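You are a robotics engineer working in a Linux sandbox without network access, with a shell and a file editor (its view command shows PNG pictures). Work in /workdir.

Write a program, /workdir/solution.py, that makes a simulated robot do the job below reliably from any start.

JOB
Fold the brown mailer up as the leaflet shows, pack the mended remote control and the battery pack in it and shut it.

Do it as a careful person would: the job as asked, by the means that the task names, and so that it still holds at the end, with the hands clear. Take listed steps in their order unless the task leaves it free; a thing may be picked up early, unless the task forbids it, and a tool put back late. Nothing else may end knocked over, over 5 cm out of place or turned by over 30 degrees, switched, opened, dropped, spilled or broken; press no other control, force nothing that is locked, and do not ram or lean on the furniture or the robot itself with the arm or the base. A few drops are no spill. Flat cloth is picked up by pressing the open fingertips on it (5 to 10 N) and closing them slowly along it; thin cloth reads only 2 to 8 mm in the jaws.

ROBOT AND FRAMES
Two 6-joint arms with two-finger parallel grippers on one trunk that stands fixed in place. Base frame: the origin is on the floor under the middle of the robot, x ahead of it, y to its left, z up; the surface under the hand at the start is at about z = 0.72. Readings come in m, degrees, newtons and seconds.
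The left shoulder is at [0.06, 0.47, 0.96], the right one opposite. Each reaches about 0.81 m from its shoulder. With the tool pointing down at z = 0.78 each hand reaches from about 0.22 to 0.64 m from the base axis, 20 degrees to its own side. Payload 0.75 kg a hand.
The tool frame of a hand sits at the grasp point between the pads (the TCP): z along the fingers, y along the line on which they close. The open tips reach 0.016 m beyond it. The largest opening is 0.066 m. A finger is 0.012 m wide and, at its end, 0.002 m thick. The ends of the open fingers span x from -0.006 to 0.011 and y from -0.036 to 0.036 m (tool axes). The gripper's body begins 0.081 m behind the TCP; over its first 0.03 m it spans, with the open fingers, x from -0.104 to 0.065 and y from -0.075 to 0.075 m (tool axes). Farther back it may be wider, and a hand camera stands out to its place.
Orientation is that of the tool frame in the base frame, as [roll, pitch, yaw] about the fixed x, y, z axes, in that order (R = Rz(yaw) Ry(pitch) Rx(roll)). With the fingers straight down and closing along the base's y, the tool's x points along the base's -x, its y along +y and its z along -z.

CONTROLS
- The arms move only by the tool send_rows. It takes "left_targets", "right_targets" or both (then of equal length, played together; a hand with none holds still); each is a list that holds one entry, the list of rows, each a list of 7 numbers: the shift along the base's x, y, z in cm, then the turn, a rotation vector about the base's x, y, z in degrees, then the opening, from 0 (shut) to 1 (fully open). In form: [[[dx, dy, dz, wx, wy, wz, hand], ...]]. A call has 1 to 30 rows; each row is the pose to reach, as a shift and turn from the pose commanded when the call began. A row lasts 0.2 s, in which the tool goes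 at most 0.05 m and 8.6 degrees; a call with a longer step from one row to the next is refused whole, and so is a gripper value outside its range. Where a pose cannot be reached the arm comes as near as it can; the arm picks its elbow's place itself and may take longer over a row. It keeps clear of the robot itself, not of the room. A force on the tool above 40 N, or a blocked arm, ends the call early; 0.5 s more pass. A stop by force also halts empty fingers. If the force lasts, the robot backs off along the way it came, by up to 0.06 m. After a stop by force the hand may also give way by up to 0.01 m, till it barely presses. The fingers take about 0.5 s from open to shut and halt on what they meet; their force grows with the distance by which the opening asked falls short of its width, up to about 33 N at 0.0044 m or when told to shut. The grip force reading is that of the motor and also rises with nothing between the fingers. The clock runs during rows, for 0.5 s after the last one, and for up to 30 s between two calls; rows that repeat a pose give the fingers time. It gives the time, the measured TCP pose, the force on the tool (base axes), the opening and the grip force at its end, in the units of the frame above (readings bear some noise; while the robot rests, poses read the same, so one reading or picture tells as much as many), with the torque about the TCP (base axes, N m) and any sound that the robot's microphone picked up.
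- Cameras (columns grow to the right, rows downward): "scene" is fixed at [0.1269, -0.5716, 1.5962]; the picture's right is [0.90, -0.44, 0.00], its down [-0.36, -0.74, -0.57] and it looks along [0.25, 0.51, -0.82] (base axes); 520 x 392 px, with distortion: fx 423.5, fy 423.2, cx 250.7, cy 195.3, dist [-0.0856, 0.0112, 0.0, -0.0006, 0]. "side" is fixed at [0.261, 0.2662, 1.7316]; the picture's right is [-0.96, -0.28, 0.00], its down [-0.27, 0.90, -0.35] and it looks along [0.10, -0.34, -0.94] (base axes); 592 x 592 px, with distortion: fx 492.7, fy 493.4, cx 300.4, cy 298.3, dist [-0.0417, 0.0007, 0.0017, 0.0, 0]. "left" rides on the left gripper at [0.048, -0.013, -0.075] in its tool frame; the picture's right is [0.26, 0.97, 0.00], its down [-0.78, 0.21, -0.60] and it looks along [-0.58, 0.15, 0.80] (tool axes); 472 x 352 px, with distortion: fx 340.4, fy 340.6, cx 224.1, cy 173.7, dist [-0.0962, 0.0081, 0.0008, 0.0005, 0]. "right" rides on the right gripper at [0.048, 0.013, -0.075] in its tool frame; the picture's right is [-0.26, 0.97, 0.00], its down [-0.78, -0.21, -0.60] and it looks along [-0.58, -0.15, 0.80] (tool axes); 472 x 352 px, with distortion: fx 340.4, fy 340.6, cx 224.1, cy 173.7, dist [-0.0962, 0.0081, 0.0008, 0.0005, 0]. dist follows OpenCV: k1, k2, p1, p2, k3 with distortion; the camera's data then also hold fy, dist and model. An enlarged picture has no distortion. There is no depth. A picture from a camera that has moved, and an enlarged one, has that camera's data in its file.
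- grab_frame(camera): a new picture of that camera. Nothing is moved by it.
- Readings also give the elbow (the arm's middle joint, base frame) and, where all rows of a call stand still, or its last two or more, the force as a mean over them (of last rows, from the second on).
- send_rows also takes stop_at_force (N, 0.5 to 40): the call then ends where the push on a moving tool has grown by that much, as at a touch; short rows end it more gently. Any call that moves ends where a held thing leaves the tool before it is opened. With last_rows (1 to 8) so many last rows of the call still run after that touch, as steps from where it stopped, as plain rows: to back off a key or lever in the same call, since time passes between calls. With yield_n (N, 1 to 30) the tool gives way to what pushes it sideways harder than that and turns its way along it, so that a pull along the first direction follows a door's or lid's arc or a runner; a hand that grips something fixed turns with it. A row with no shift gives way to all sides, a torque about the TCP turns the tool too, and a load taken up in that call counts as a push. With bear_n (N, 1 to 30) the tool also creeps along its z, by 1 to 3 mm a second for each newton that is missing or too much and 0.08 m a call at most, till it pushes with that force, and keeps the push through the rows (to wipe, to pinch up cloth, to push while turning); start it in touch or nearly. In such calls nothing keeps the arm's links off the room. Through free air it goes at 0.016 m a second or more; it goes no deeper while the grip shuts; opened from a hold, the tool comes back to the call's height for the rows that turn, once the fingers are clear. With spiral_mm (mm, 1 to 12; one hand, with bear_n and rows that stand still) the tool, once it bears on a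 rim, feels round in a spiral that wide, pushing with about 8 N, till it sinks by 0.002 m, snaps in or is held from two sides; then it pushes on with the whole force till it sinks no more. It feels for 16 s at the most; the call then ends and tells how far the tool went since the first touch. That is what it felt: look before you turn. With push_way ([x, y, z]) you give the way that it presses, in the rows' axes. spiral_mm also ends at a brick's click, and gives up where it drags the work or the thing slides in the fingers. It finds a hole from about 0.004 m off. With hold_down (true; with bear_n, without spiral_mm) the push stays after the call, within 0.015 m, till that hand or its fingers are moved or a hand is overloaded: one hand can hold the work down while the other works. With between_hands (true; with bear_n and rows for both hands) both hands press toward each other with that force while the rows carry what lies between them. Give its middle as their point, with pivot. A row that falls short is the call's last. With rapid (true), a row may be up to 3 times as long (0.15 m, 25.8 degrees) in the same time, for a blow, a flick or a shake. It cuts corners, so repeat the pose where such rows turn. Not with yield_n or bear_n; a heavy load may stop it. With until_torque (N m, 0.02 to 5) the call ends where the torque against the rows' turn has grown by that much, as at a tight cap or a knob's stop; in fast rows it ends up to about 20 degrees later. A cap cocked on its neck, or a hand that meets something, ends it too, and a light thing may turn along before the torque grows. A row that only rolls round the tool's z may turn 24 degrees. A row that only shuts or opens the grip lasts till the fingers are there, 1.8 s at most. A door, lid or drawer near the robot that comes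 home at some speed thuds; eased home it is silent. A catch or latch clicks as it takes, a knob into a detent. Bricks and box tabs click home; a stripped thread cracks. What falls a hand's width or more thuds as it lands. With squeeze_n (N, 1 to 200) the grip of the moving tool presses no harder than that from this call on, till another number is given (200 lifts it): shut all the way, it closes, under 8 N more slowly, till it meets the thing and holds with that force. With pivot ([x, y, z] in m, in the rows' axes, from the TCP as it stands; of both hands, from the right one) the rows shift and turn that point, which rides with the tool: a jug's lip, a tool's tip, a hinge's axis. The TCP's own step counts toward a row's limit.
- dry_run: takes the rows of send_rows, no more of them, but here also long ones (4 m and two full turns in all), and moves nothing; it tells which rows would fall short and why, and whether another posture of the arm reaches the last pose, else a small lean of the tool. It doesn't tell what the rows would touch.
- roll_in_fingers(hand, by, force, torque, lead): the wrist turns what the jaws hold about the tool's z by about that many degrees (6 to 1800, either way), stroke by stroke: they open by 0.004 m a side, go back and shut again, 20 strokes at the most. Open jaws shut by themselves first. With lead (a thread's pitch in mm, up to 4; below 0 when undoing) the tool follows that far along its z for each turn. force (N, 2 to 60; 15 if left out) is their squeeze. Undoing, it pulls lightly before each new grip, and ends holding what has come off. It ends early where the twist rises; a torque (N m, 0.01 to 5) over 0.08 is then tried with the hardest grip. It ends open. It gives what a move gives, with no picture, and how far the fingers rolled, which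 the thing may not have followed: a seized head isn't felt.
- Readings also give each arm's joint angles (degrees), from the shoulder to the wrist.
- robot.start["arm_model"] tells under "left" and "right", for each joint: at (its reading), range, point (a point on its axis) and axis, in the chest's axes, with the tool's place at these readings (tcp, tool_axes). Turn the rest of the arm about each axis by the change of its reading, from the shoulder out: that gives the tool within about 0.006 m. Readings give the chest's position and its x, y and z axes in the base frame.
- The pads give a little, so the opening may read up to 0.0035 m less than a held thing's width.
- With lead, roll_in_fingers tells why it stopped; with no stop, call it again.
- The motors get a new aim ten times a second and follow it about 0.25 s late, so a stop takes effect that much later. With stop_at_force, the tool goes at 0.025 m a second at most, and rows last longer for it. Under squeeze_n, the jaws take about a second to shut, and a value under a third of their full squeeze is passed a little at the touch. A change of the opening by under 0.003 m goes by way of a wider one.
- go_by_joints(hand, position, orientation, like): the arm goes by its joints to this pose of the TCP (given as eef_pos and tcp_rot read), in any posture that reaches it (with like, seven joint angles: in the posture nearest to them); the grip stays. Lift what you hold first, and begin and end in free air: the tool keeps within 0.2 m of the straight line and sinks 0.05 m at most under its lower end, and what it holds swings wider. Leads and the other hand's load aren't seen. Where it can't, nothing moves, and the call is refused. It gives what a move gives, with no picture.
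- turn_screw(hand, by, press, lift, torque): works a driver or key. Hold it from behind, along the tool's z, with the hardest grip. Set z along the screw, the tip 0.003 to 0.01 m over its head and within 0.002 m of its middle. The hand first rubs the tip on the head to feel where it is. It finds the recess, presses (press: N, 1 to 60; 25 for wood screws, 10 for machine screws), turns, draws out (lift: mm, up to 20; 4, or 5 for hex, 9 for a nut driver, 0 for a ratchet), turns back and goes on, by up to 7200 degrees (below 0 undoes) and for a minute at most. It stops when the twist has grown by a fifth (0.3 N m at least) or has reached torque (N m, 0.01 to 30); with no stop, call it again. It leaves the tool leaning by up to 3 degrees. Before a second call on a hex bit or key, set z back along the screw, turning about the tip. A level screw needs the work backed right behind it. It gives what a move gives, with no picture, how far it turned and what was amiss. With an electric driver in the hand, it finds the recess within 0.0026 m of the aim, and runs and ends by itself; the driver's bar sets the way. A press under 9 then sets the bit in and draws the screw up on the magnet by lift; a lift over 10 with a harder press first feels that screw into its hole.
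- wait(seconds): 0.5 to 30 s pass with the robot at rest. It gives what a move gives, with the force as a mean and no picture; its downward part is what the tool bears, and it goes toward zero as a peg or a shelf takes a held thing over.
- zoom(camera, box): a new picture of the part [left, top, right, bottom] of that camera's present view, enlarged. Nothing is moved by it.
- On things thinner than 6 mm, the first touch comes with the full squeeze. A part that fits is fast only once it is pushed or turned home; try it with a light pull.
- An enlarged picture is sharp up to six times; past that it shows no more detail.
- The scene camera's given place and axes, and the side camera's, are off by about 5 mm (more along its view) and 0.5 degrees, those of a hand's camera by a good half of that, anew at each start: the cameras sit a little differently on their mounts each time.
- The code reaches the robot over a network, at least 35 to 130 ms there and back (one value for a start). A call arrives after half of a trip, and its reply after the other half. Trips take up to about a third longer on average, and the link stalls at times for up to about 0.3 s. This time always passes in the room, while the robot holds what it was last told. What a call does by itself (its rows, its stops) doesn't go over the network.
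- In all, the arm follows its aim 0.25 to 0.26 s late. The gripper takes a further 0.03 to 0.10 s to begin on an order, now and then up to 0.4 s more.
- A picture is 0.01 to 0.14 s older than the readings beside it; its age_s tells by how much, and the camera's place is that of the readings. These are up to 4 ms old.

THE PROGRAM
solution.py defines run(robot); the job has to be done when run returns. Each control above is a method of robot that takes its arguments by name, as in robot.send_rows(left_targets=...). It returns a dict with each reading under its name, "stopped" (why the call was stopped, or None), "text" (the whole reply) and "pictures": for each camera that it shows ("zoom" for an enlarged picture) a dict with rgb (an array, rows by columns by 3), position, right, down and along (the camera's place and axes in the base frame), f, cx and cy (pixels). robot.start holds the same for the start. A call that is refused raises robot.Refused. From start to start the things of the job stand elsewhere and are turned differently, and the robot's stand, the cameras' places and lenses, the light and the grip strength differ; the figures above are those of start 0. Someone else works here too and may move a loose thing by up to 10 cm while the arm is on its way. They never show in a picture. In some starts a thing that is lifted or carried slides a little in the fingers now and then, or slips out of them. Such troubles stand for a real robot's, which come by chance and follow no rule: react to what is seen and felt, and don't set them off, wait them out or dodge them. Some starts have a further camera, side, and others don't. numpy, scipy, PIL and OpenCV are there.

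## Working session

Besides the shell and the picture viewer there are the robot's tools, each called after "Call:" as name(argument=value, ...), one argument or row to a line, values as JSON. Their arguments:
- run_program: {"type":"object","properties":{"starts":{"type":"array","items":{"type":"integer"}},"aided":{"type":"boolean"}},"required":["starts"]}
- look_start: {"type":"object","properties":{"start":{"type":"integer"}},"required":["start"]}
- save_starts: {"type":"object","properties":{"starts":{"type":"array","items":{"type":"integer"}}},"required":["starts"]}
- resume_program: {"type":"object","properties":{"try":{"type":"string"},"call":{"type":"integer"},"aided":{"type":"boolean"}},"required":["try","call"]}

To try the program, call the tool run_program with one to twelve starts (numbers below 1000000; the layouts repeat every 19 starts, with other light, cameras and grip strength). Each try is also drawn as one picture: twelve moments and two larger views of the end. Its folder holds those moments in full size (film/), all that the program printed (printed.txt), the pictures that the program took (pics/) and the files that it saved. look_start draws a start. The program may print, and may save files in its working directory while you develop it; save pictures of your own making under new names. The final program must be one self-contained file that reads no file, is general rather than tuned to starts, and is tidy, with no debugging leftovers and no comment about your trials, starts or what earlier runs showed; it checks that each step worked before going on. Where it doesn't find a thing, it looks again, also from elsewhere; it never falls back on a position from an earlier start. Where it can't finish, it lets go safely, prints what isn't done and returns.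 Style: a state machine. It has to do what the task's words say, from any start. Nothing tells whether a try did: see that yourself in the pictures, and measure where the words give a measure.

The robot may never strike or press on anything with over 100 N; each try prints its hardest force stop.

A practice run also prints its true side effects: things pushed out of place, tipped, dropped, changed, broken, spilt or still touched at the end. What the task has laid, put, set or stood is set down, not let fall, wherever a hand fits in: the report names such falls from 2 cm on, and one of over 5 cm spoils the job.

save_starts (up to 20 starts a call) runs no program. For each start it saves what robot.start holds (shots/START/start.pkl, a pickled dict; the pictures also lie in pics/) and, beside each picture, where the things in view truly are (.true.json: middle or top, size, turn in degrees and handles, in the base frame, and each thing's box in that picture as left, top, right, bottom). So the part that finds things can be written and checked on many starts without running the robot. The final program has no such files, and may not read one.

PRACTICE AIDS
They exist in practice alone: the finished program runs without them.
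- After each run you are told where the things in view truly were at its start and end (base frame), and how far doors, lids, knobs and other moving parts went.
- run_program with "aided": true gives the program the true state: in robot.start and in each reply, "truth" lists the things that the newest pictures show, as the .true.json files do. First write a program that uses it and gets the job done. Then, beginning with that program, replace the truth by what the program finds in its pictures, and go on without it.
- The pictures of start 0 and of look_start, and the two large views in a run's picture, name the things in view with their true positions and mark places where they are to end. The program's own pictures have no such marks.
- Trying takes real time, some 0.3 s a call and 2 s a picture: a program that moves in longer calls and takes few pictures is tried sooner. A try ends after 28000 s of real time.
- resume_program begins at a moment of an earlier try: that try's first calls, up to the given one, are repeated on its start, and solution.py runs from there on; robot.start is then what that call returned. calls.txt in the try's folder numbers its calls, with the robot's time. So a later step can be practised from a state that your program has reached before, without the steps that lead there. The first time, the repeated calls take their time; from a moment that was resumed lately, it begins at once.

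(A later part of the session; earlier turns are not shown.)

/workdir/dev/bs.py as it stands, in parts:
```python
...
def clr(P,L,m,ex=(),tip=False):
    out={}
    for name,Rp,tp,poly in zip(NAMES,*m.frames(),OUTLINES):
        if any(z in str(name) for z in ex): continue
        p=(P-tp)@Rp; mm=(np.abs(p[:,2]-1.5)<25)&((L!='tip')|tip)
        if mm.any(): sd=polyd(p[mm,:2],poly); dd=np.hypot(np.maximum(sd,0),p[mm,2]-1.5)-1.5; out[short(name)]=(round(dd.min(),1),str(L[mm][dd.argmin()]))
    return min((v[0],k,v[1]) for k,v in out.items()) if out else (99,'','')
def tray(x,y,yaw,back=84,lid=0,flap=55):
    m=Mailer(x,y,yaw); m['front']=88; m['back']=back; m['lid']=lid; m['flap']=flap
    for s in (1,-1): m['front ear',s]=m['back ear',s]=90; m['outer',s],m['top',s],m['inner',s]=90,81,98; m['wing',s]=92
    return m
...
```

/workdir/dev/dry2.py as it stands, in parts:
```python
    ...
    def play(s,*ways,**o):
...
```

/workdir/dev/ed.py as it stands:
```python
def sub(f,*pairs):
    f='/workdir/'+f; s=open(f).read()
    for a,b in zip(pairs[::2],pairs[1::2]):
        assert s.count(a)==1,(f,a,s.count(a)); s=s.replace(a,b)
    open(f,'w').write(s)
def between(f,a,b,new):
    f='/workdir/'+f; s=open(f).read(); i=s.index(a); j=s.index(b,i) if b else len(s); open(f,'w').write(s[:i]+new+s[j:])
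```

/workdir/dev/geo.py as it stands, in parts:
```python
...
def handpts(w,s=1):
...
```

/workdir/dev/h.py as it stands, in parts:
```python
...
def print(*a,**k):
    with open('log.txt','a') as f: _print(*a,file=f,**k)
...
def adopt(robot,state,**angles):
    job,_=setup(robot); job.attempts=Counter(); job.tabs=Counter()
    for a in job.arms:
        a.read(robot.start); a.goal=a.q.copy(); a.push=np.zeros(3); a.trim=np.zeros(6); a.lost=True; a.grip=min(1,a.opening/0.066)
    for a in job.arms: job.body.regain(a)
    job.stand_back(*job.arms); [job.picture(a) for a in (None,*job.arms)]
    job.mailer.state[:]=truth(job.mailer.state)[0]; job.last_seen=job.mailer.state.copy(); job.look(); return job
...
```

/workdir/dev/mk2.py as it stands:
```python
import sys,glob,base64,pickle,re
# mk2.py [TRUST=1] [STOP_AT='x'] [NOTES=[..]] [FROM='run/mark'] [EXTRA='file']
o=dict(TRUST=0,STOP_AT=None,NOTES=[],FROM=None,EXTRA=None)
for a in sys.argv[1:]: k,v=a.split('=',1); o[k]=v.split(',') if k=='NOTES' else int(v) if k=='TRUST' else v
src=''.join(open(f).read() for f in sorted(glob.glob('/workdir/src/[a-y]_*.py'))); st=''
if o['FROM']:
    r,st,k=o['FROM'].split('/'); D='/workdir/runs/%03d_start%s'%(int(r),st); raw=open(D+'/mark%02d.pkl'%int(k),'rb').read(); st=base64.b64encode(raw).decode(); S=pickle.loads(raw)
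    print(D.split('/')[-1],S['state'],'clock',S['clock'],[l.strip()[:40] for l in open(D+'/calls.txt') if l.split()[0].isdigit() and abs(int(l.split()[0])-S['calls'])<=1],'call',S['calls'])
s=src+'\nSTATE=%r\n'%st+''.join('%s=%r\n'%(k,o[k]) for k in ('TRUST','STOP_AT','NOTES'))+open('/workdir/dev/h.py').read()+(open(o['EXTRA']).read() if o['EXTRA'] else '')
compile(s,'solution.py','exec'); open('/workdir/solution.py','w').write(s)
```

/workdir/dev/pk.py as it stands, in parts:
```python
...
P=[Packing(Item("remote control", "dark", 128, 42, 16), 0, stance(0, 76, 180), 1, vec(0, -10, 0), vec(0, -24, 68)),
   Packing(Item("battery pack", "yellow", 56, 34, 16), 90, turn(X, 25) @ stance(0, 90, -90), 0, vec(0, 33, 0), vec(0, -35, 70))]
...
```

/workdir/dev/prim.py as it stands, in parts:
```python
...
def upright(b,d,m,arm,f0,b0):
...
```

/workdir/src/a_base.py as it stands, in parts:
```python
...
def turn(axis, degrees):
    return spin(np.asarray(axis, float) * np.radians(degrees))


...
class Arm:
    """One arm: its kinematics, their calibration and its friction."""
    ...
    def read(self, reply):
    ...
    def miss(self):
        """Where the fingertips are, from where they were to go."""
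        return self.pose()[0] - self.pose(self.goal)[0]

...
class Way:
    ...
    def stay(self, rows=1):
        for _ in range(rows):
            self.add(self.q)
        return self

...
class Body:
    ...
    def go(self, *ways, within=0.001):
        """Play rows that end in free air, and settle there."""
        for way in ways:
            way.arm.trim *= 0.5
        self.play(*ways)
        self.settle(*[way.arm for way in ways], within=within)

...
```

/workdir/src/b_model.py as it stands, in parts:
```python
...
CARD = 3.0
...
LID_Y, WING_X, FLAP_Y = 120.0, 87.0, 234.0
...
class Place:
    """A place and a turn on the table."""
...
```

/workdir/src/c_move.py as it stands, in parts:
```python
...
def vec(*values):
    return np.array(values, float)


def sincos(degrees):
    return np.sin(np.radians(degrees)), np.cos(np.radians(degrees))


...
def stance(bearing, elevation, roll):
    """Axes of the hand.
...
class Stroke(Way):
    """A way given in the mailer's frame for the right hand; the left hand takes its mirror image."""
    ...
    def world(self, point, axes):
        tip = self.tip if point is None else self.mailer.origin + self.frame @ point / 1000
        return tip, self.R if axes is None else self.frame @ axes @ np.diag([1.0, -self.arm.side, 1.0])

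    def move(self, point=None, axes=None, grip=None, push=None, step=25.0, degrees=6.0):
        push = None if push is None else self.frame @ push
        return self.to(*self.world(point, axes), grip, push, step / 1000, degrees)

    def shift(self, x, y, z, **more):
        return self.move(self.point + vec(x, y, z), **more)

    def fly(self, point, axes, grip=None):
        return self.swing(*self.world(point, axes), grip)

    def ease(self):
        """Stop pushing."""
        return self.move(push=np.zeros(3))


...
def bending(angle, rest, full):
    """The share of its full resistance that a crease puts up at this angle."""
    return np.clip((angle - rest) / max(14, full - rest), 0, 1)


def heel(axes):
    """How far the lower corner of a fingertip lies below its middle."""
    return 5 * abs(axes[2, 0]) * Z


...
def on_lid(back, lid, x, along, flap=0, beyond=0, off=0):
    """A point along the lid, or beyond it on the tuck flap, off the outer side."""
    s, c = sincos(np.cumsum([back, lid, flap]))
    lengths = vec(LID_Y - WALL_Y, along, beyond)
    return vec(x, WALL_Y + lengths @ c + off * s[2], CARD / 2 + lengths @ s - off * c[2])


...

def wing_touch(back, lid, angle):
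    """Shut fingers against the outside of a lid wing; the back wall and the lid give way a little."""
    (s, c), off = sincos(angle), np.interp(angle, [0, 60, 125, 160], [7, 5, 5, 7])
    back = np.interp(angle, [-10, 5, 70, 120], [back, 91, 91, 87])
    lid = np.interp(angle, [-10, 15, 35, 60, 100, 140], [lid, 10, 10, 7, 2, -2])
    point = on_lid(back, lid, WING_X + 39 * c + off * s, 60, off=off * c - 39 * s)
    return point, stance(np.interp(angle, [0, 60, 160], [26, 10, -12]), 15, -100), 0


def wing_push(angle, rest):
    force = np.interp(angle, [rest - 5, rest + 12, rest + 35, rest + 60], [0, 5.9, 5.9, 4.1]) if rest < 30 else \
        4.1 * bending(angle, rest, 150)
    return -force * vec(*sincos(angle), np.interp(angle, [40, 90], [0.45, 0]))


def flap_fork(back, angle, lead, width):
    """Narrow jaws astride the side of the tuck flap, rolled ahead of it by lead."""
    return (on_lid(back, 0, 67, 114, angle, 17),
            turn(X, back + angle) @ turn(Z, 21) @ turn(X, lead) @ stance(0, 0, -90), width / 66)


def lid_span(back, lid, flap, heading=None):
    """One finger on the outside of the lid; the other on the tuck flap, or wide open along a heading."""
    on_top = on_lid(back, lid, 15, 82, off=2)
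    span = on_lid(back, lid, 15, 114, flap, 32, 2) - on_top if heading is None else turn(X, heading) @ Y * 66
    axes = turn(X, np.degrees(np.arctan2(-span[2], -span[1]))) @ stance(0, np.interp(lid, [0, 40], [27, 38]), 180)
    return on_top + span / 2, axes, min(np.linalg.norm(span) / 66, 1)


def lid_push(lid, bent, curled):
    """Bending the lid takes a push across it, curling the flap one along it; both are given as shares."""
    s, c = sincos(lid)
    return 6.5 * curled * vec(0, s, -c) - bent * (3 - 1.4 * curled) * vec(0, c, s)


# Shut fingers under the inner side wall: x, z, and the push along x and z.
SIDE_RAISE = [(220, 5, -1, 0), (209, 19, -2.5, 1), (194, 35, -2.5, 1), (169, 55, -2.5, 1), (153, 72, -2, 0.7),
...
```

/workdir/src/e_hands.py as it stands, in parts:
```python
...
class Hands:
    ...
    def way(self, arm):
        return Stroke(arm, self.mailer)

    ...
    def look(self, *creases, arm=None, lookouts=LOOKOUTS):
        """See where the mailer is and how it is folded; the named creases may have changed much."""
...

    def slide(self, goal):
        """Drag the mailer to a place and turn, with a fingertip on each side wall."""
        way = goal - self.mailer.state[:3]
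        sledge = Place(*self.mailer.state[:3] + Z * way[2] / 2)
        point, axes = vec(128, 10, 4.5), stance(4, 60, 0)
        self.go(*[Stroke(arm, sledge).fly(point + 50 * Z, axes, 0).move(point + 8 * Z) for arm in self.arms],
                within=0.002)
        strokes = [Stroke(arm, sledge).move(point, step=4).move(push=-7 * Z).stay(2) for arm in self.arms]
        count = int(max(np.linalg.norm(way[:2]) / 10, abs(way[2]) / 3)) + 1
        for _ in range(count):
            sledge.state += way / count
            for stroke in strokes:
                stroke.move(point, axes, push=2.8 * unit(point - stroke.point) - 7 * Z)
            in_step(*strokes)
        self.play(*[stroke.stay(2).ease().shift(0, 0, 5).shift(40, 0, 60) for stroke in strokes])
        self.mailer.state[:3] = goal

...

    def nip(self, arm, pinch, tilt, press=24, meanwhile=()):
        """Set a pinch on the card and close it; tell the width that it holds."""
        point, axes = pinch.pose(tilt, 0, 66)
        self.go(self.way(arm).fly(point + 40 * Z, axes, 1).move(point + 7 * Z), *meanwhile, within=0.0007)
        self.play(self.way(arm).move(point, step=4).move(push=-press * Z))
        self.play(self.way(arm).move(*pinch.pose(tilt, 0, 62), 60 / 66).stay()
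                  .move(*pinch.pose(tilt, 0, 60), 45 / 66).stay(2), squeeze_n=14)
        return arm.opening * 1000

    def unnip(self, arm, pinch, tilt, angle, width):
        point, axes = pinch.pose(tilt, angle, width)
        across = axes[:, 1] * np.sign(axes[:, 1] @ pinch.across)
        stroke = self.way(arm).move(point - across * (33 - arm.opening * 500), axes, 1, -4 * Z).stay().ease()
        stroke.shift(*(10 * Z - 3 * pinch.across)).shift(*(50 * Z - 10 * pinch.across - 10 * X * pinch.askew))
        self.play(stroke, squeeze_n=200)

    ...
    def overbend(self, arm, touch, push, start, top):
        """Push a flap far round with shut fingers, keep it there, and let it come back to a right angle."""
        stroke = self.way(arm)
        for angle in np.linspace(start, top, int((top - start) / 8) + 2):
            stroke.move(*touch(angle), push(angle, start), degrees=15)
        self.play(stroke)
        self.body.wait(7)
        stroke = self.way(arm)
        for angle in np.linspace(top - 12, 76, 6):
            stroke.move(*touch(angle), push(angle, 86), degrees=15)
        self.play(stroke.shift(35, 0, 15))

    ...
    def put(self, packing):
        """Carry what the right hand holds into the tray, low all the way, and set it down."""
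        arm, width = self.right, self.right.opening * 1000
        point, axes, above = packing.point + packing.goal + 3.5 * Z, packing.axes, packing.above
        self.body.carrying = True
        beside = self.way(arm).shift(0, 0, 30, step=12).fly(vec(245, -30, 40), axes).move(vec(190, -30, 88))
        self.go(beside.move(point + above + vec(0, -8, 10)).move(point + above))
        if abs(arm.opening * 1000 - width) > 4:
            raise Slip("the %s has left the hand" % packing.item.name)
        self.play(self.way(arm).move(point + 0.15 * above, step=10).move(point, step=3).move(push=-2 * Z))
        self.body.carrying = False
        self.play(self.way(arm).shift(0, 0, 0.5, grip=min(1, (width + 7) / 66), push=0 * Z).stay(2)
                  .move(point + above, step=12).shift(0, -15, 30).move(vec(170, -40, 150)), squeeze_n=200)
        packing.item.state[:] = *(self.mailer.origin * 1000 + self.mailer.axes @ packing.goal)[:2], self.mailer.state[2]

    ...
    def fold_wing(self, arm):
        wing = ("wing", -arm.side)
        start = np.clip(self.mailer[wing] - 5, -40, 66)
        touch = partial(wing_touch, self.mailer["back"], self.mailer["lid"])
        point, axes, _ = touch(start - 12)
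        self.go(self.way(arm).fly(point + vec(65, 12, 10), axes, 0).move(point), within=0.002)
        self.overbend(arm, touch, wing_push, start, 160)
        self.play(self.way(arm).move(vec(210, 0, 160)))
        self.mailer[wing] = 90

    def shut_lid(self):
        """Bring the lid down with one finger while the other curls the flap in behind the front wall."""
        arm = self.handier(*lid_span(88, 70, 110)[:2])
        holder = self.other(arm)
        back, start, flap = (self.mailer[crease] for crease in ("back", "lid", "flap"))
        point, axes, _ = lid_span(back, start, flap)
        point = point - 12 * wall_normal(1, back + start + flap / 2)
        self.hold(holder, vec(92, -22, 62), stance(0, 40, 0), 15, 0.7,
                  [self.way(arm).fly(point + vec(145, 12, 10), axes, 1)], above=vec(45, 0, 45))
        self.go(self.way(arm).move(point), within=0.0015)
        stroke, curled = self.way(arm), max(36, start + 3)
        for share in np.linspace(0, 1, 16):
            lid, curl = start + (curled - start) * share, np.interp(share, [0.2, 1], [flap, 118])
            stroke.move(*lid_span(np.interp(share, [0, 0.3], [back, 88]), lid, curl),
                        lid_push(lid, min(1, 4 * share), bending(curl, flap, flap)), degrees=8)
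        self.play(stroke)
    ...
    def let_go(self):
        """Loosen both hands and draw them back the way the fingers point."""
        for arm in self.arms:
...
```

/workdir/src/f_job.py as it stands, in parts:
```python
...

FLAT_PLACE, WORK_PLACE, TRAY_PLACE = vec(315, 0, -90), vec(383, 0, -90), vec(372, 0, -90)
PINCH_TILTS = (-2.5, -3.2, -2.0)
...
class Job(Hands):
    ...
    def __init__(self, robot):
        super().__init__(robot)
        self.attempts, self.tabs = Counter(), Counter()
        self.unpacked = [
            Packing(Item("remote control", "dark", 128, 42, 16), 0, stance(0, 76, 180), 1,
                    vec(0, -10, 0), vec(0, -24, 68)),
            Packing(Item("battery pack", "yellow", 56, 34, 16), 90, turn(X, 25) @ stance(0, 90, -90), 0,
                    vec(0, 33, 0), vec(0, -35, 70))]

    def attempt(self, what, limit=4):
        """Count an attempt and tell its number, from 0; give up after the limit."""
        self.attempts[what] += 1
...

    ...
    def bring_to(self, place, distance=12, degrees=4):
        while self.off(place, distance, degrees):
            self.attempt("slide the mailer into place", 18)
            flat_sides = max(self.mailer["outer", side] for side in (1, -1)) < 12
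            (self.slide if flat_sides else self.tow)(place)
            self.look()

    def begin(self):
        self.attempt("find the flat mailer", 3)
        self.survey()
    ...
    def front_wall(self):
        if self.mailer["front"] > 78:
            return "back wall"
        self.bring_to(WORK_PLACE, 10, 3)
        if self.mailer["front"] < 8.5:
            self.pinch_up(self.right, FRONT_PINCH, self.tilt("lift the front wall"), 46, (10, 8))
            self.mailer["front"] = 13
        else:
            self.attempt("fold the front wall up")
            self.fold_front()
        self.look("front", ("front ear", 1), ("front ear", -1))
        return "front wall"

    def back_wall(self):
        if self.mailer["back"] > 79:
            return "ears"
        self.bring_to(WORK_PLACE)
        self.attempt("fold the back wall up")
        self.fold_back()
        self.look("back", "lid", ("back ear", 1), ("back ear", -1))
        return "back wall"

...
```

```bash
cd /workdir && cat > /tmp/c1.py <<'E'
import sys; sys.argv=['x']; exec(open('/workdir/dev/bs.py').read())
arm=Arm('left',st)
for el in (36,40):
  ax=stance(0,el,0); pt=vec(92,-22,62)+heel(ax)+3*Z
  for name,off in (('at',0*Z),('8',8*Z),('half',vec(22,0,27)),('above',vec(45,0,45))):
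    row=[]
    for lid,flap in ((2,55),(12,55),(20,80),(36,118),(55,43),(55,118),(69,114),(76,105)):
        m=tray(372,0,-90,86 if lid<20 else 88,lid,flap); m['wing',-1]=86; tip,R=Stroke(arm,m).world(pt+off,ax); P,L=handpts(46,-1); P=tip*1000+P@R.T
        row.append(clr(P,L,m,('outer','top','inner','ear'),True))
    print(el,name,[(float(a),b,c) for a,b,c in row])
E
python3 /tmp/c1.py; (python3 dev/dry3.py 'back wall' 12 4 "['fold_back']" > /tmp/d1.txt 2>&1 &  python3 dev/dry3.py 'pack' 22 7 "['press_side']" > /tmp/d2.txt 2>&1; wait); grep -v "^0 [0-9]* s" /tmp/d1.txt /tmp/d2.txt | cut -c1-250
```

```text
36 at [(12.0, 'front', 'tip'), (9.9, 'Lw', 'fing'), (4.2, 'Lw', 'tip'), (-0.6, 'Lw', 'tip'), (-1.4, 'Lw', 'tip'), (-1.4, 'Lw', 'tip'), (-0.4, 'Lw', 'tip'), (0.1, 'Lw', 'tip')]
36 8 [(12.8, 'Lw', 'fing'), (7.0, 'Lw', 'fing'), (1.0, 'Lw', 'tip'), (-0.9, 'Lw', 'tip'), (-0.9, 'Lw', 'tip'), (-0.9, 'Lw', 'tip'), (0.1, 'Lw', 'tip'), (0.6, 'lid', 'tip')]
36 half [(24.9, 'Lw', 'tip'), (19.7, 'Lw', 'tip'), (19.3, 'Lw', 'tip'), (20.5, 'Lw', 'tip'), (22.1, 'Lw', 'tip'), (22.1, 'Lw', 'tip'), (23.0, 'lid', 'tip'), (22.9, 'lid', 'tip')]
36 above [(65.4, 'front', 'tip'), (65.4, 'front', 'tip'), (62.7, 'lid', 'fing'), (48.1, 'lid', 'tip'), (45.8, 'lid', 'tip'), (45.8, 'lid', 'tip'), (46.4, 'lid', 'tip'), (51.0, 'lid', 'tip')]
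40 at [(12.1, 'front', 'tip'), (8.6, 'Lw', 'fing'), (3.4, 'Lw', 'tip'), (-1.1, 'Lw', 'tip'), (-1.4, 'Lw', 'tip'), (-1.4, 'Lw', 'tip'), (-0.7, 'Lw', 'tip'), (-0.2, 'Lw', 'tip')]
40 8 [(11.1, 'Lw', 'fing'), (5.9, 'Lw', 'fing'), (0.4, 'Lw', 'tip'), (-0.8, 'Lw', 'tip'), (-1.2, 'Lw', 'tip'), (-1.2, 'Lw', 'tip'), (-0.2, 'Lw', 'tip'), (0.1, 'lid', 'tip')]
40 half [(24.6, 'Lw', 'tip'), (19.5, 'Lw', 'tip'), (19.0, 'Lw', 'tip'), (20.2, 'Lw', 'tip'), (21.8, 'Lw', 'tip'), (21.8, 'Lw', 'tip'), (22.8, 'Lw', 'tip'), (22.5, 'lid', 'tip')]
40 above [(65.6, 'front', 'tip'), (65.6, 'front', 'tip'), (61.0, 'lid', 'fing'), (47.9, 'lid', 'tip'), (45.5, 'lid', 'tip'), (45.5, 'lid', 'tip'), (46.0, 'lid', 'tip'), (50.6, 'lid', 'tip')]
/tmp/d1.txt:(12.0, 0, 4.0) 0 UNREACHABLE [('back_wall', 86), ('fold_back', 212)] [ 21.9  70.3  48.8 100.4  64.2 111.7] [ 20.5  69.2  51.3 100.2  65.6 110.5]
/tmp/d1.txt:back wall: the right arm cannot reach there
/tmp/d1.txt:Not done: dry; the steps from 'back wall' on are left.
/tmp/d1.txt:(12.0, 0, -4.0) The mailer is folded, packed and shut.
/tmp/d1.txt:(-12.0, 0, 4.0) The mailer is folded, packed and shut.
/tmp/d1.txt:(-12.0, 0, -4.0) The mailer is folded, packed and shut.
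/tmp/d1.txt:(0, 12.0, 4.0) 0 back_wall>fold_back 215 of 33 {'rroom': (1, 2, '[ 24.  69.  52. 102.  63. 109.]')}
/tmp/d1.txt:The mailer is folded, packed and shut.
/tmp/d1.txt:(0, 12.0, -4.0) The mailer is folded, packed and shut.
/tmp/d1.txt:(0, -12.0, 4.0) The mailer is folded, packed and shut.
/tmp/d1.txt:(0, -12.0, -4.0) The mailer is folded, packed and shut.
/tmp/d2.txt:(22.0, 0, 7.0) The mailer is folded, packed and shut.
/tmp/d2.txt:(22.0, 0, -7.0) The mailer is folded, packed and shut.
/tmp/d2.txt:(-22.0, 0, 7.0) The mailer is folded, packed and shut.
/tmp/d2.txt:(-22.0, 0, -7.0) The mailer is folded, packed and shut.
/tmp/d2.txt:(0, 22.0, 7.0) The mailer is folded, packed and shut.
/tmp/d2.txt:(0, 22.0, -7.0) The mailer is folded, packed and shut.
/tmp/d2.txt:(0, -22.0, 7.0) The mailer is folded, packed and shut.
/tmp/d2.txt:(0, -22.0, -7.0) The mailer is folded, packed and shut.
```

```bash
cd /workdir && python3 - <<'E'
exec(open('dev/ed.py').read())
sub('src/e_hands.py','vec(92, -22, 62), stance(0, 40, 0), 15, 0.7','vec(93, -22, 62), stance(0, 30, 0), 14, 0.7')
sub('src/f_job.py','vec(383, 0, -90)','vec(381, 0, -90)','self.bring_to(WORK_PLACE, 10, 3)','self.bring_to(WORK_PLACE, 9, 3)','''        self.bring_to(WORK_PLACE)
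        self.attempt("fold the back''','''        self.bring_to(WORK_PLACE, 9, 3)
        self.attempt("fold the back''',
'''        while self.off(place, distance, degrees):
''','''        if self.strict:
            distance, degrees = 6, 2.5
        while self.off(place, distance, degrees):
''','''            self.look()

    def begin''','''            self.look()
        self.strict = False

    def begin''','        self.body.carrying = False\n        self.let_go()','        self.body.carrying, self.strict = False, True\n        self.let_go()',
'''Counter(), Counter()
''','''Counter(), Counter()
        self.strict = False     # after a mishap the mailer is brought to its place more exactly
''')
E
(python3 dev/dry3.py 'front wall' 9 3 "['pinch_up','fold_front','fold_back']" > /tmp/d1.txt 2>&1 &  python3 dev/dry3.py 'shut' 18 7 "['shut_lid']" > /tmp/d2.txt 2>&1;python3 dev/dry3.py 'retry' 18 7 "['shut_lid']" >> /tmp/d2.txt 2>&1; wait); grep -v "^0 [0-9]* s" /tmp/d1.txt /tmp/d2.txt | grep -v "folded, packed" | cut -c1-250
cat > /tmp/x3.py <<'E'
@fin
def run(robot):
    job=adopt(robot,'side walls'); job.run('side walls')
E
python3 dev/mk2.py FROM=78/0/15 NOTES=shut_lid,fold_wing,press_side EXTRA=/tmp/x3.py
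```

```text
078_start0 walls_upright clock 329.0 ['148 329.1 s grab_frame', '149 329.2 s grab_frame', '150 332.1 s send_rows'] call 149
```

Call:
resume_program(
  try="070_start0",
  call=152,
  aided=true,
)

```text
start 0: the program ran to its end; ended at 887 s after 209 calls; force stops 0; side effects: none; picture: runs/086_start0/film.png
truly, at the start (base frame, m): brown mailer middle [0.339, 0.045, 0.721], turned -97.0 degrees; mended remote control middle [0.27, -0.321, 0.728], turned -86.0 degrees; brown mailer inside top [0.343, 0.044, 0.723], turned -97.0 degrees; battery pack middle [0.475, -0.362, 0.728], turned -88.0 degrees; brown mailer back wall middle [0.428, 0.034, 0.721], turned to -0.0 degrees (shut 90.0, open 0.0); brown mailer front wall middle [0.25, 0.055, 0.721], turned to 0.0 degrees (shut 90.0, open 0.0); brown mailer left outer wall middle [0.354, 0.173, 0.721], turned to -0.0 degrees (shut 90.0, open 0.0); brown mailer right outer wall middle [0.324, -0.083, 0.721], turned to -0.0 degrees (shut 90.0, open 0.0); brown mailer left back ear middle [0.441, 0.155, 0.721], turned to 0.0 degrees (shut 90.0, open 0.0); brown mailer right back ear middle [0.412, -0.086, 0.721], turned to 0.0 degrees (shut 90.0, open 0.0); brown mailer left front ear middle [0.265, 0.175, 0.721], turned to -0.0 degrees (shut 90.0, open 0.0); brown mailer left wall top middle [0.358, 0.206, 0.721], turned to 0.0 degrees (shut 90.0, open 0.0); brown mailer right front ear middle [0.237, -0.065, 0.721], turned to -0.0 degrees (shut 90.0, open 0.0); brown mailer lid middle [0.515, 0.024, 0.721], turned to -0.0 degrees (shut 90.0, open 0.0); brown mailer right wall top middle [0.32, -0.117, 0.721], turned to 0.0 degrees (shut 90.0, open 0.0); brown mailer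 right inner wall middle [0.316, -0.15, 0.721], turned to 0.0 degrees (shut 90.0, open 0.0)
truly, at the end (base frame, m): brown mailer middle [0.271, -0.059, 0.722], turned -95.0 degrees; mended remote control middle [0.272, -0.058, 0.731], turned 176.0 degrees; brown mailer inside top [0.275, -0.06, 0.723], turned -95.0 degrees; battery pack middle [0.311, -0.063, 0.731], turned 85.0 degrees; brown mailer right lid wing middle [0.275, -0.153, 0.826], turned to 74.7 degrees (shut 90.0, open 0.0); brown mailer tuck flap middle [0.254, -0.058, 0.878], turned to 82.6 degrees (shut 90.0, open 0.0); brown mailer right wall top middle [0.262, -0.154, 0.782], turned to 95.0 degrees (shut 90.0, open 0.0); brown mailer lid middle [0.304, -0.062, 0.834], turned to 24.2 degrees (shut 90.0, open 0.0); brown mailer right outer wall middle [0.262, -0.157, 0.752], turned to 89.6 degrees (shut 90.0, open 0.0); brown mailer right inner wall middle [0.262, -0.151, 0.752], turned to 85.1 degrees (shut 90.0, open 0.0); brown mailer right back ear middle [0.294, -0.157, 0.75], turned to 89.5 degrees (shut 90.0, open 0.0); brown mailer right front ear middle [0.229, -0.151, 0.751], turned to 89.5 degrees (shut 90.0, open 0.0); brown mailer left lid wing middle [0.291, 0.027, 0.826], turned to 88.6 degrees (shut 90.0, open 0.0); brown mailer left wall top middle [0.28, 0.035, 0.783], turned to 82.8 degrees (shut 90.0, open 0.0); brown mailer back wall middle [0.329, -0.065, 0.752], turned to 91.2 degrees (shut 90.0, open 0.0); brown mailer front wall middle [0.211, -0.054, 0.752], turned to 88.4 degrees (shut 90.0, open 0.0)
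truly, parts that move: brown mailer back wall turns from 90 (shut) to 0 (open) degrees: -0 at the start, -0 to 91.3 on the way, 91.2 at the end; brown mailer front wall turns from 90 (shut) to 0 (open) degrees: 0 at the start, 0 to 89.8 on the way, 88.4 at the end; brown mailer left outer wall turns from 90 (shut) to 0 (open) degrees: -0 at the start, -0 to 90.4 on the way, 89.6 at the end; brown mailer right outer wall turns from 90 (shut) to 0 (open) degrees: -0 at the start, -0 to 90.4 on the way, 89.6 at the end; brown mailer left back ear turns from 90 (shut) to 0 (open) degrees: 0 at the start, 0 to 90 on the way, 89.5 at the end; brown mailer right back ear turns from 90 (shut) to 0 (open) degrees: 0 at the start, 0 to 90.8 on the way, 89.5 at the end; brown mailer left front ear turns from 90 (shut) to 0 (open) degrees: -0 at the start, -0 to 90 on the way, 89.5 at the end; brown mailer left wall top turns from 90 (shut) to 0 (open) degrees: 0 at the start, 0 to 96.8 on the way, 82.8 at the end
2.1  0.4] Lw=89
look20 704s [373.2  -0.4 -88. ] flap=60 Rw=84 Lw=89 | err [-0.6  0.3 -0.1] Lw=7 q0.95 
-- m10 shut (call 304)
     shut_lid:1525 l miss [ 2.4  0.4 -1.9] F [-0.6  0.6 14.3] op 46.1 box [ 0.6 -0.3  0. ] Lw=89
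     shut_lid:1533 r miss [ 6.2  5.6 -2. ] F [-4.4  2.7  3.6] op 34.2 box [-1.2 -1.3 -0.9] back=91 lid=28 flap=136 Lw=89
     shut_lid:1537 r miss [ 5.3 32.2 23.8] F [-3.3  6.9 14.3] op 39.2 box [-3.1 -2.2 -2.1] back=91 lid=31 flap=138 Rt=95 Ri=85 Lw=89
     shut_lid:1538 r miss [ 6.9 39.6 28.8] F [ 4.6  7.3 20.2] op 66.1 box [-4.3 -2.8 -2.7] back=91 lid=32 flap=78 Rt=95 Ri=85 Lw=89
     shut_lid:1539 l miss [-0.5  0.2 -1.7] F [-0.7  2.8 -2.3] op 46.2 box [-10.9   1.1  -1.4] back=91 lid=45 flap=77 Rt=95 Ri=86 Lw=89
     shut_lid:1543 r miss [-2.3 27.6 36.5] F [ 9.1 -2.3 33.3] op 66.3 box [-13.    6.4  -0.7] back=91 lid=46 flap=77 Rt=94 Ri=86 Lw=89
     shut_lid:1545 r miss [-0.3 -0.1 -1.1] F [-2.3  1.1 -2.8] op 65.8 box [-59.5 -26.2  -1.7] back=91 lid=25 flap=78 Rw=80 Rt=94 Ri=86 Lw=89
look21 747s [313.1 -26.4 -89.7] back=91 lid=26 flap=78 Rw=80 Rt=94 Ri=86 Lw=89 | err [-0.6  0.1 -0.2] Rw=-4 Rt=-13 Ri=13 Lo=5 q0.94 
     shut_lid:1525 l miss [ 2.1 -1.  -1.6] F [ 0.6 -1.  15.3] op 45.8 box [ 0.4 -0.1 -0. ] Rw=80 Rt=94 Lo=90
     shut_lid:1533 r miss [ 6.1  7.4 -5.1] F [-1.6  2.4 -1.7] op 38.6 box [-2.  -1.7 -1.4] flap=136 Rt=94 Ri=86 Lo=90
     shut_lid:1537 r miss [ 5.6 39.3 21.4] F [ 0.  10.1 21.2] op 41.9 box [-4.  -2.1 -2.3] flap=128 Rt=96 Ri=84 Lo=90
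   TEXT right hand out of reach, approached as far as the arm can: row 1 (row 1: the arm would meet the robot's body; short by 0.026 m and 3.0 degrees)
shut: it found no way there; nothing moved
look22 785s [274.9 -36.8 -95.2] flap=81 Rw=78 | err [-0.8  0.1  0.1] Rt=-14 Ri=13 q0.98 
     shut_lid:1525 l miss [ 2.  -1.5 -1.5] F [ 1.3 -1.7 14.2] op 45.9 box [ 0.9 -0.1 -0.1] Rt=95
     shut_lid:1533 r miss [ 7.9  6.8 -6.5] F [-1.2  1.4  2.9] op 36.4 box [-3.6 -2.  -2.5] flap=139 Rt=95 Ri=85
shut: the right arm cannot reach there
look23 838s [273.3 -46.4 -95. ]  | err [-1.2  0.1  0.1] Rt=-14 Ri=13 q0.98 
     shut_lid:1525 l miss [ 0.8 -2.3 -0.4] F [ 1.8 -1.  15.8] op 46.0 box [ 1.2 -0.1  0. ] Rt=95
     shut_lid:1533 r miss [ 5.7  6.7 -6.4] F [-1.3  0.7  1.5] op 36.7 box [-4.7 -2.2 -3. ] flap=139 Rt=95 Ri=85
shut: the right arm cannot reach there
look24 886s [272.5 -56.7 -95.3]  | err [-0.7  0.1 -0.1] Rt=-14 Ri=13 q0.98 
Not done: could not shut the lid; the steps from 'shut' on are left.
```

```bash
cd /workdir && cut -c1-220 runs/086_start0/log.txt | head -48
```

```text
look01 390s [366.5  -0.2 -88.7] front=85 back=86 | err [-0.3 -0.5  0.2]  q0.98 
-- m1 side_walls (call 158)
look02 416s [367.6   3.5 -87. ] front=90 Ro=50 | err [-0.   1.8  0. ] Lw=-4 q0.88 
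   TEXT heard: click, click
look03 446s [367.5   3.5 -86.6] Ro=90 Rt=81 Ri=98 | err [ 0.3  0.2 -0.2] Lw=-4 q0.98 
look04 474s [371.7  -1.6 -87.7] Rbe=90 Lo=50 | err [-0.1 -2.5  0.2] Ro=4 q0.76 
   TEXT heard: click, click
look05 504s [372.7  -2.7 -87.8] Lbe=90 Lo=90 Lt=81 Li=98 | err [-0.7  0.2 -0.2]  q0.95 
-- m4 pack (call 210)
item06 remote 1.00 [ 271.5 -318.3    4. ] z 0.728 err [0.5 0.3 0.5] 16 [100.   94.1  82.8]
item07 remote 0.97 [ 271.5 -318.3    4. ] z 0.728 err [-1.5 -0.7  0.5] 16 [100.   46.9  66.3]
item08 local 0.98 [ 270.  -319.     5.5] [62.5 80.9 76.3]
look09 540s [370.7  -3.9 -87.1] flap=1 Rw=-1 Lw=1 | err [-0.9  0.4 -0.1] lid=4 q0.98 
item10 local 0.82 [360.   -0.8 -88. ] [100.   45.2  65.7]
item11 batter 0.00 [ 476.5 -359.4  -88. ] z 0.728 err [-277.5   29.4   20. ] 16 [ 80.  -99.9   1.5]
item12 batter 0.00 [ 476.5 -359.4  -88. ] z 0.728 err [-296.5  -10.6   21. ] 16 [ 67.5 -99.9   0.7]
item13 batter 0.00 [ 476.5 -359.4  -88. ] z 0.728 err [ 1.5 -0.6  0. ] 16 [ 46.2  54.9 107. ]
item14 batter 1.00 [ 476.5 -359.4  -88. ] z 0.728 err [-0.5  0.4  0. ] 16 [100.   79.4 139.4]
item15 batter 1.00 [ 476.5 -359.4  -88. ] z 0.728 err [-0.5  0.4  0. ] 16 [100.   88.3 161. ]
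item16 local 0.99 [ 476. -359.   93.] [100.   71.5 261.9]
look17 589s [370.7  -3.9 -87.1] flap=1 Rw=-1 Lw=1 | err [-0.5  0.4  0.1]  q0.98 
item18 local 0.96 [408.8  -1.9 -86.1] [100.   82.5 146.5]
-- m7 lid_flaps (call 254)
   STOP stopped in row 11 (right hand): the held thing left the tool; the commanded
   STOP stopped in row 8 (right hand): the held thing left the tool; the commanded 
   STOP stopped in row 1 (right hand): the held thing left the tool; the commanded 
   STOP stopped (right hand): the held thing left the tool; the commanded pose is n
   STOP stopped in row 1 (right hand): the held thing left the tool; the commanded 
   STOP stopped (right hand): the held thing left the tool; the commanded pose is n
     fold_wing:1514 r miss [ 2.5  6.2 -0.2] F [ 0.5 -2.6  0.3] op 0.0 box [ 4.8  5.7 -1.5] lid=-8 Rw=141
     fold_wing:1514 r miss [ 0.6  1.5 -2.1] F [-0.7  2.7 -3.9] op 0.0 box [ 4.7  5.9 -1.5] Rw=84
     fold_wing:1515 r miss [ 0.6  2.1 -2.4] F [-0.5  2.2 -2.4] op 0.0 box [ 4.7  6.  -1.4] Rw=84
look19 659s [373.3   1.5 -88.5] flap=61 Rw=84 Lw=1 | err [-0.5  0.1  0.1] Lw=-5 q0.96 
     fold_wing:1514 l miss [3.2 8.9 2.5] F [ 3.  -4.1  1.6] op 0.0 box [ 0.7 -2.   0.4] lid=-8 Lw=149
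     fold_wing:1514 l miss [ 2.   3.4 -0.6] F [-1.4  3.  -2.5] op 0.0 box [ 0.5 -2.1  0.5] Lw=89
     fold_wing:1515 l miss [ 0.6  3.  -0.1] F [-0.5  3.2 -2.5] op 0.0 box [ 0.4 -2.1  0.4] Lw=89
look20 704s [373.2  -0.4 -88. ] flap=60 Rw=84 Lw=89 | err [-0.6  0.3 -0.1] Lw=7 q0.95 
-- m10 shut (call 304)
     shut_lid:1525 l miss [ 2.4  0.4 -1.9] F [-0.6  0.6 14.3] op 46.1 box [ 0.6 -0.3  0. ] Lw=89
     shut_lid:1533 r miss [ 6.2  5.6 -2. ] F [-4.4  2.7  3.6] op 34.2 box [-1.2 -1.3 -0.9] back=91 lid=28 flap=136 Lw=89
     shut_lid:1537 r miss [ 5.3 32.2 23.8] F [-3.3  6.9 14.3] op 39.2 box [-3.1 -2.2 -2.1] back=91 lid=31 flap=138 Rt=95 Ri=85 Lw=89
     shut_lid:1538 r miss [ 6.9 39.6 28.8] F [ 4.6  7.3 20.2] op 66.1 box [-4.3 -2.8 -2.7] back=91 lid=32 flap=78 Rt=95 Ri=85 Lw=89
     shut_lid:1539 l miss [-0.5  0.2 -1.7] F [-0.7  2.8 -2.3] op 46.2 box [-10.9   1.1  -1.4] back=91 lid=45 flap=77 Rt=95 Ri=86 Lw=89
     shut_lid:1543 r miss [-2.3 27.6 36.5] F [ 9.1 -2.3 33.3] op 66.3 box [-13.    6.4  -0.7] back=91 lid=46 flap=77 Rt=94 Ri=86 Lw=89
     shut_lid:1545 r miss [-0.3 -0.1 -1.1] F [-2.3  1.1 -2.8] op 65.8 box [-59.5 -26.2  -1.7] back=91 lid=25 flap=78 Rw=80 Rt=94 Ri=86 Lw=89
look21 747s [313.1 -26.4 -89.7] back=91 lid=26 flap=78 Rw=80 Rt=94 Ri=86 Lw=89 | err [-0.6  0.1 -0.2] Rw=-4 Rt=-13 Ri=13 Lo=5 q0.94 
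     shut_lid:1525 l miss [ 2.1 -1.  -1.6] F [ 0.6 -1.  15.3] op 45.8 box [ 0.4 -0.1 -0. ] Rw=80 Rt=94 Lo=90
     shut_lid:1533 r miss [ 6.1  7.4 -5.1] F [-1.6  2.4 -1.7] op 38.6 box [-2.  -1.7 -1.4] flap=136 Rt=94 Ri=86 Lo=90
```

View /workdir/runs/086_start0/film.png

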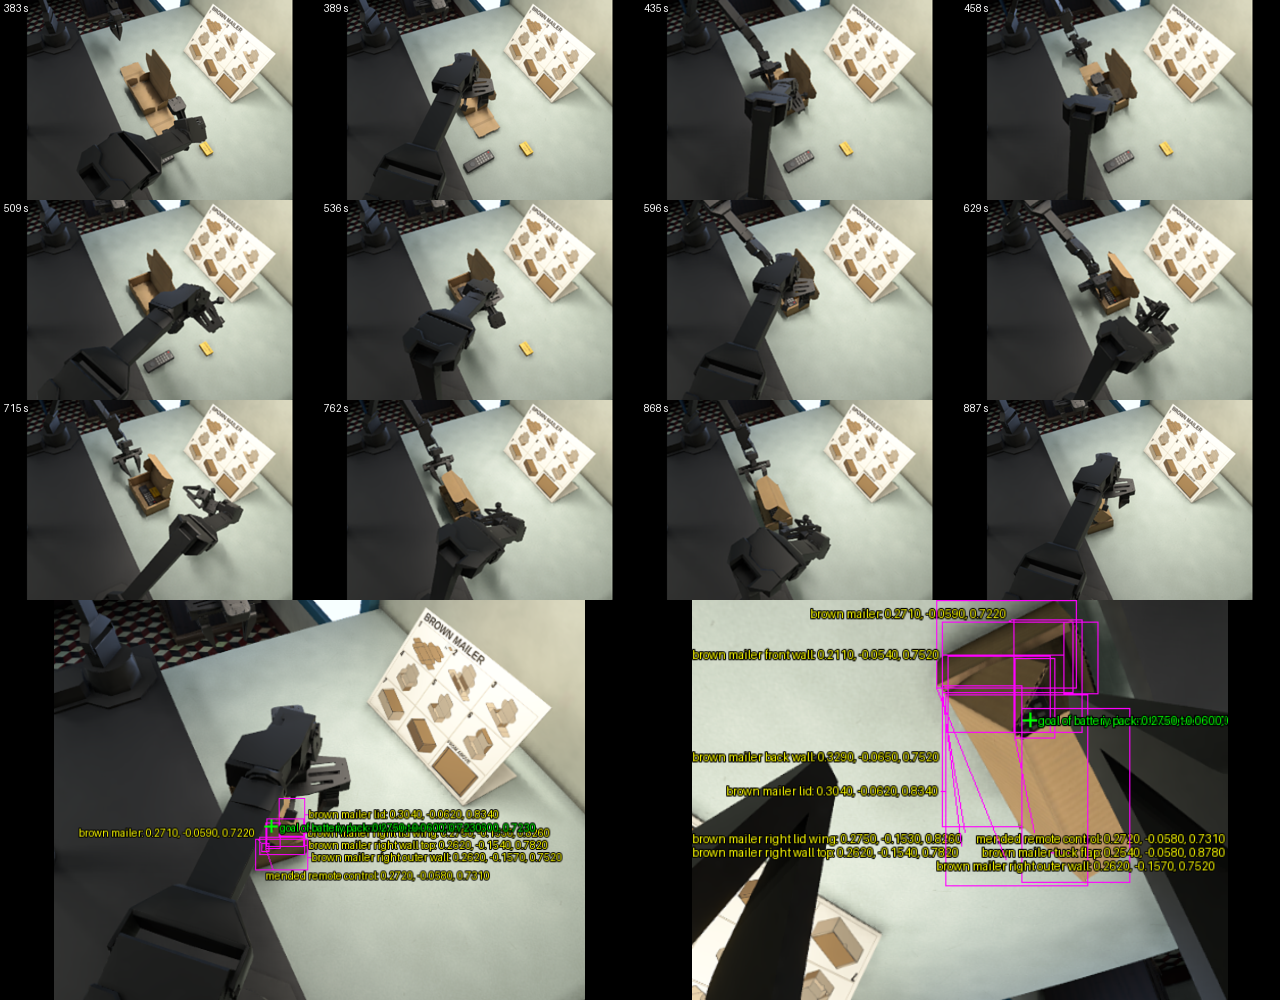

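```bash
cd /workdir && python3 - <<'E'
exec(open('dev/ed.py').read())
between('src/c_move.py','def wing_touch(','def flap_fork(','''def wing_touch(back, lid, angle):
    """One finger against the outside of a lid wing; the other closes on the lid once the wing is past upright.

    The back wall and the lid give way a little.
    """
    (s, c), off = sincos(angle), np.interp(angle, [0, 90, 130], [5, 2, 1.5])
    back = np.interp(angle, [-10, 5, 70, 120], [back, 91, 91, 89])
    lid = max(lid, np.interp(angle, [-10, 15, 35, 60, 100], [lid, 10, 10, 7, 4]))
    finger = on_lid(back, lid, WING_X + 39 * c + off * s, 62, off=off * c - 39 * s)
    width = np.interp(angle, [70, 115], [60, 1.5 + 39 * s - off * c])
    axes = turn(X, back + lid - 90) @ stance(np.interp(angle, [0, 60, 120], [30, 4, 0]), 12, 0)
    return finger - axes[:, 1] * width / 2, axes, width / 66


def wing_push(angle, rest):
    force = np.interp(angle, [rest - 5, rest + 12, rest + 35, rest + 60], [0, 5.9, 5.9, 4.1]) if rest < 30 else \\
        4.1 * bending(angle, rest, 150)
    s, c = sincos(angle)
    return -force * vec(s, max(0, c), np.interp(angle, [40, 90], [0.45, 0]))


''')
sub('src/e_hands.py','''        point, axes, _ = touch(start - 12)
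        self.go(self.way(arm).fly(point + vec(65, 12, 10), axes, 0)''','''        point, axes, grip = touch(start - 12)
        self.go(self.way(arm).fly(point + vec(65, 12, 10), axes, grip)''','wing_push, start, 160)','wing_push, start, 158)',
'self.play(self.way(arm).move(vec(210, 0, 160)))\n        self.mailer[wing] = 90','self.play(self.way(arm).move(vec(210, 20, 160)))\n        self.mailer[wing] = 93',
'"""Push a flap far round with shut fingers,','"""Push a flap far round,')
between('src/e_hands.py','        stroke = self.way(arm)\n        for lid in np.linspace(curled, 69','        stroke = self.way(arm)\n        for lid in np.linspace(80, 91','''        for lids in np.linspace(curled, 69, 10).reshape(2, -1):
            stroke = self.way(arm)
            for lid in lids:
                stroke.move(*lid_span(88, lid, np.interp(lid, [62, 69], [118, 114])), lid_push(lid, 1, 1), degrees=8)
            self.play(stroke)
            if arm.miss()[2] > 0.009:
                self.play(self.way(arm).shift(6, 0, 12, grip=1, push=0 * Z).shift(30, 10, 40).shift(90, 0, 20))
                self.play(self.way(holder).ease().shift(4, 0, 6).shift(70, 0, 60))
                return
        self.play(self.way(arm).move(*lid_span(88, 71, 0, 212), lid_push(71, 1.3, 0)).move(*lid_span(89, 76, 0, 208), -5 * Z))
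        self.play(self.way(holder).ease().shift(4, 0, 6).shift(70, 0, 60))
''')
E
(python3 dev/dry3.py 'lid flaps' 16 7 "['fold_wing']" > /tmp/d1.txt 2>&1); grep -v "^0 [0-9]* s" /tmp/d1.txt | cut -c1-250
```

```text
(16.0, 0, 7.0) lid flaps: the right arm cannot reach there
Not done: dry; the steps from 'lid flaps' on are left.
(16.0, 0, -7.0) lid flaps: the left arm cannot reach there
Not done: dry; the steps from 'lid flaps' on are left.
(-16.0, 0, 7.0) 0 UNREACHABLE [('lid_flaps', 174), ('fold_wing', 389)] [  18.8   70.1   42.2   72.   102.1 -115.2] [  16.6   69.6   42.6   71.1  104.1 -115.7]
lid flaps: the right arm cannot reach there
Not done: dry; the steps from 'lid flaps' on are left.
(-16.0, 0, -7.0) 0 UNREACHABLE [('lid_flaps', 174), ('fold_wing', 389)] [-18.8  70.1  42.2 -72.  102.1 115.2] [-16.6  69.6  42.6 -71.1 104.1 115.7]
lid flaps: the left arm cannot reach there
Not done: dry; the steps from 'lid flaps' on are left.
(0, 16.0, 7.0) 0 UNREACHABLE [('lid_flaps', 174), ('fold_wing', 389)] [ 14.9  73.1  37.   76.1 105.4 -99.6] [ 14.2  66.6  52.5  79.3 101.2 -91.7]
lid flaps: the right arm cannot reach there
Not done: dry; the steps from 'lid flaps' on are left.
(0, 16.0, -7.0) 0 UNREACHABLE [('lid_flaps', 174), ('fold_wing', 389)] [-12.6  74.1  32.5 -70.9 109.5 111.5] [-13.1  64.2  46.  -64.3 106.9 105.7]
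lid flaps: the left arm cannot reach there
Not done: dry; the steps from 'lid flaps' on are left.
(0, -16.0, 7.0) 0 UNREACHABLE [('lid_flaps', 174), ('fold_wing', 389)] [  12.6   74.1   32.5   70.9  109.5 -111.5] [  11.8   68.9   45.3   73.5  106.2 -104.6]
lid flaps: the right arm cannot reach there
Not done: dry; the steps from 'lid flaps' on are left.
(0, -16.0, -7.0) 0 UNREACHABLE [('lid_flaps', 174), ('fold_wing', 389)] [-15.6  79.3  22.  -73.7 108.4 105.2] [-15.7  67.   40.8 -66.8 105.8  99.9]
lid flaps: the left arm cannot reach there
Not done: dry; the steps from 'lid flaps' on are left.
```

```bash
cd /workdir && python3 - <<'E'
exec(open('dev/ed.py').read())
sub('src/c_move.py','np.interp(angle, [70, 115], [60, 1.5 + 39 * s - off * c])','np.interp(angle, [15, 75, 115], [0, 54, 1.5 + 39 * s - off * c])','[0, 60, 120], [30, 4, 0]), 12, 0)','[0, 60, 120], [27, 4, 0]), 15, 0)',
"axes = turn(X, back + lid - 90) @ stance(np.interp(angle, [0, 60","axes = turn(X, np.interp(angle, [15, 75], [0, back + lid - 90])) @ stance(np.interp(angle, [0, 60")
E
(python3 dev/dry3.py 'lid flaps' 16 7 "['fold_wing']" > /tmp/d1.txt 2>&1); grep -v "^0 [0-9]* s" /tmp/d1.txt | cut -c1-250
```

```text
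(16.0, 0, 7.0) The mailer is folded, packed and shut.
(16.0, 0, -7.0) The mailer is folded, packed and shut.
(-16.0, 0, 7.0) The mailer is folded, packed and shut.
(-16.0, 0, -7.0) The mailer is folded, packed and shut.
(0, 16.0, 7.0) The mailer is folded, packed and shut.
(0, 16.0, -7.0) The mailer is folded, packed and shut.
(0, -16.0, 7.0) The mailer is folded, packed and shut.
(0, -16.0, -7.0) The mailer is folded, packed and shut.
```

```bash
cd /workdir && python3 - <<'E'
exec(open('dev/ed.py').read())
sub('src/c_move.py','''# Shut fingers under the inner''','''# Where a fingertip bears on a side wall, and the hand's axes: while the wall lies flat, and once it is locked.
FLAT_SIDE, LOCKED_SIDE = (vec(128, 10, -3), stance(4, 60, 0)), (vec(93, -22, 62), stance(0, 30, 0))

# Shut fingers under the inner''')
between('src/e_hands.py','    def slide(','    def nip(','''    def slide(self, goal, point, axes):
        """Drag the mailer to a place and turn, with a fingertip on each side wall."""
        way = goal - self.mailer.state[:3]
        sledge = Place(*self.mailer.state[:3] + Z * way[2] / 2)
        point = point + heel(axes) + CARD * Z + 2 * Z * (point[2] < 0)
        self.go(*[Stroke(arm, self.mailer if point[2] > 30 else sledge).fly(point + vec(40, 0, 45), axes, 0).move(point + 8 * Z) for arm in self.arms],
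                within=0.002)
        strokes = [Stroke(arm, sledge).move(point, step=4).move(push=-7 * Z).stay(2) for arm in self.arms]
@@''')
E
git status 2>/dev/null | head -1; grep -n "@@" src/e_hands.py
```

```text
98:@@    def nip(self, arm, pinch, tilt, press=24, meanwhile=()):
```

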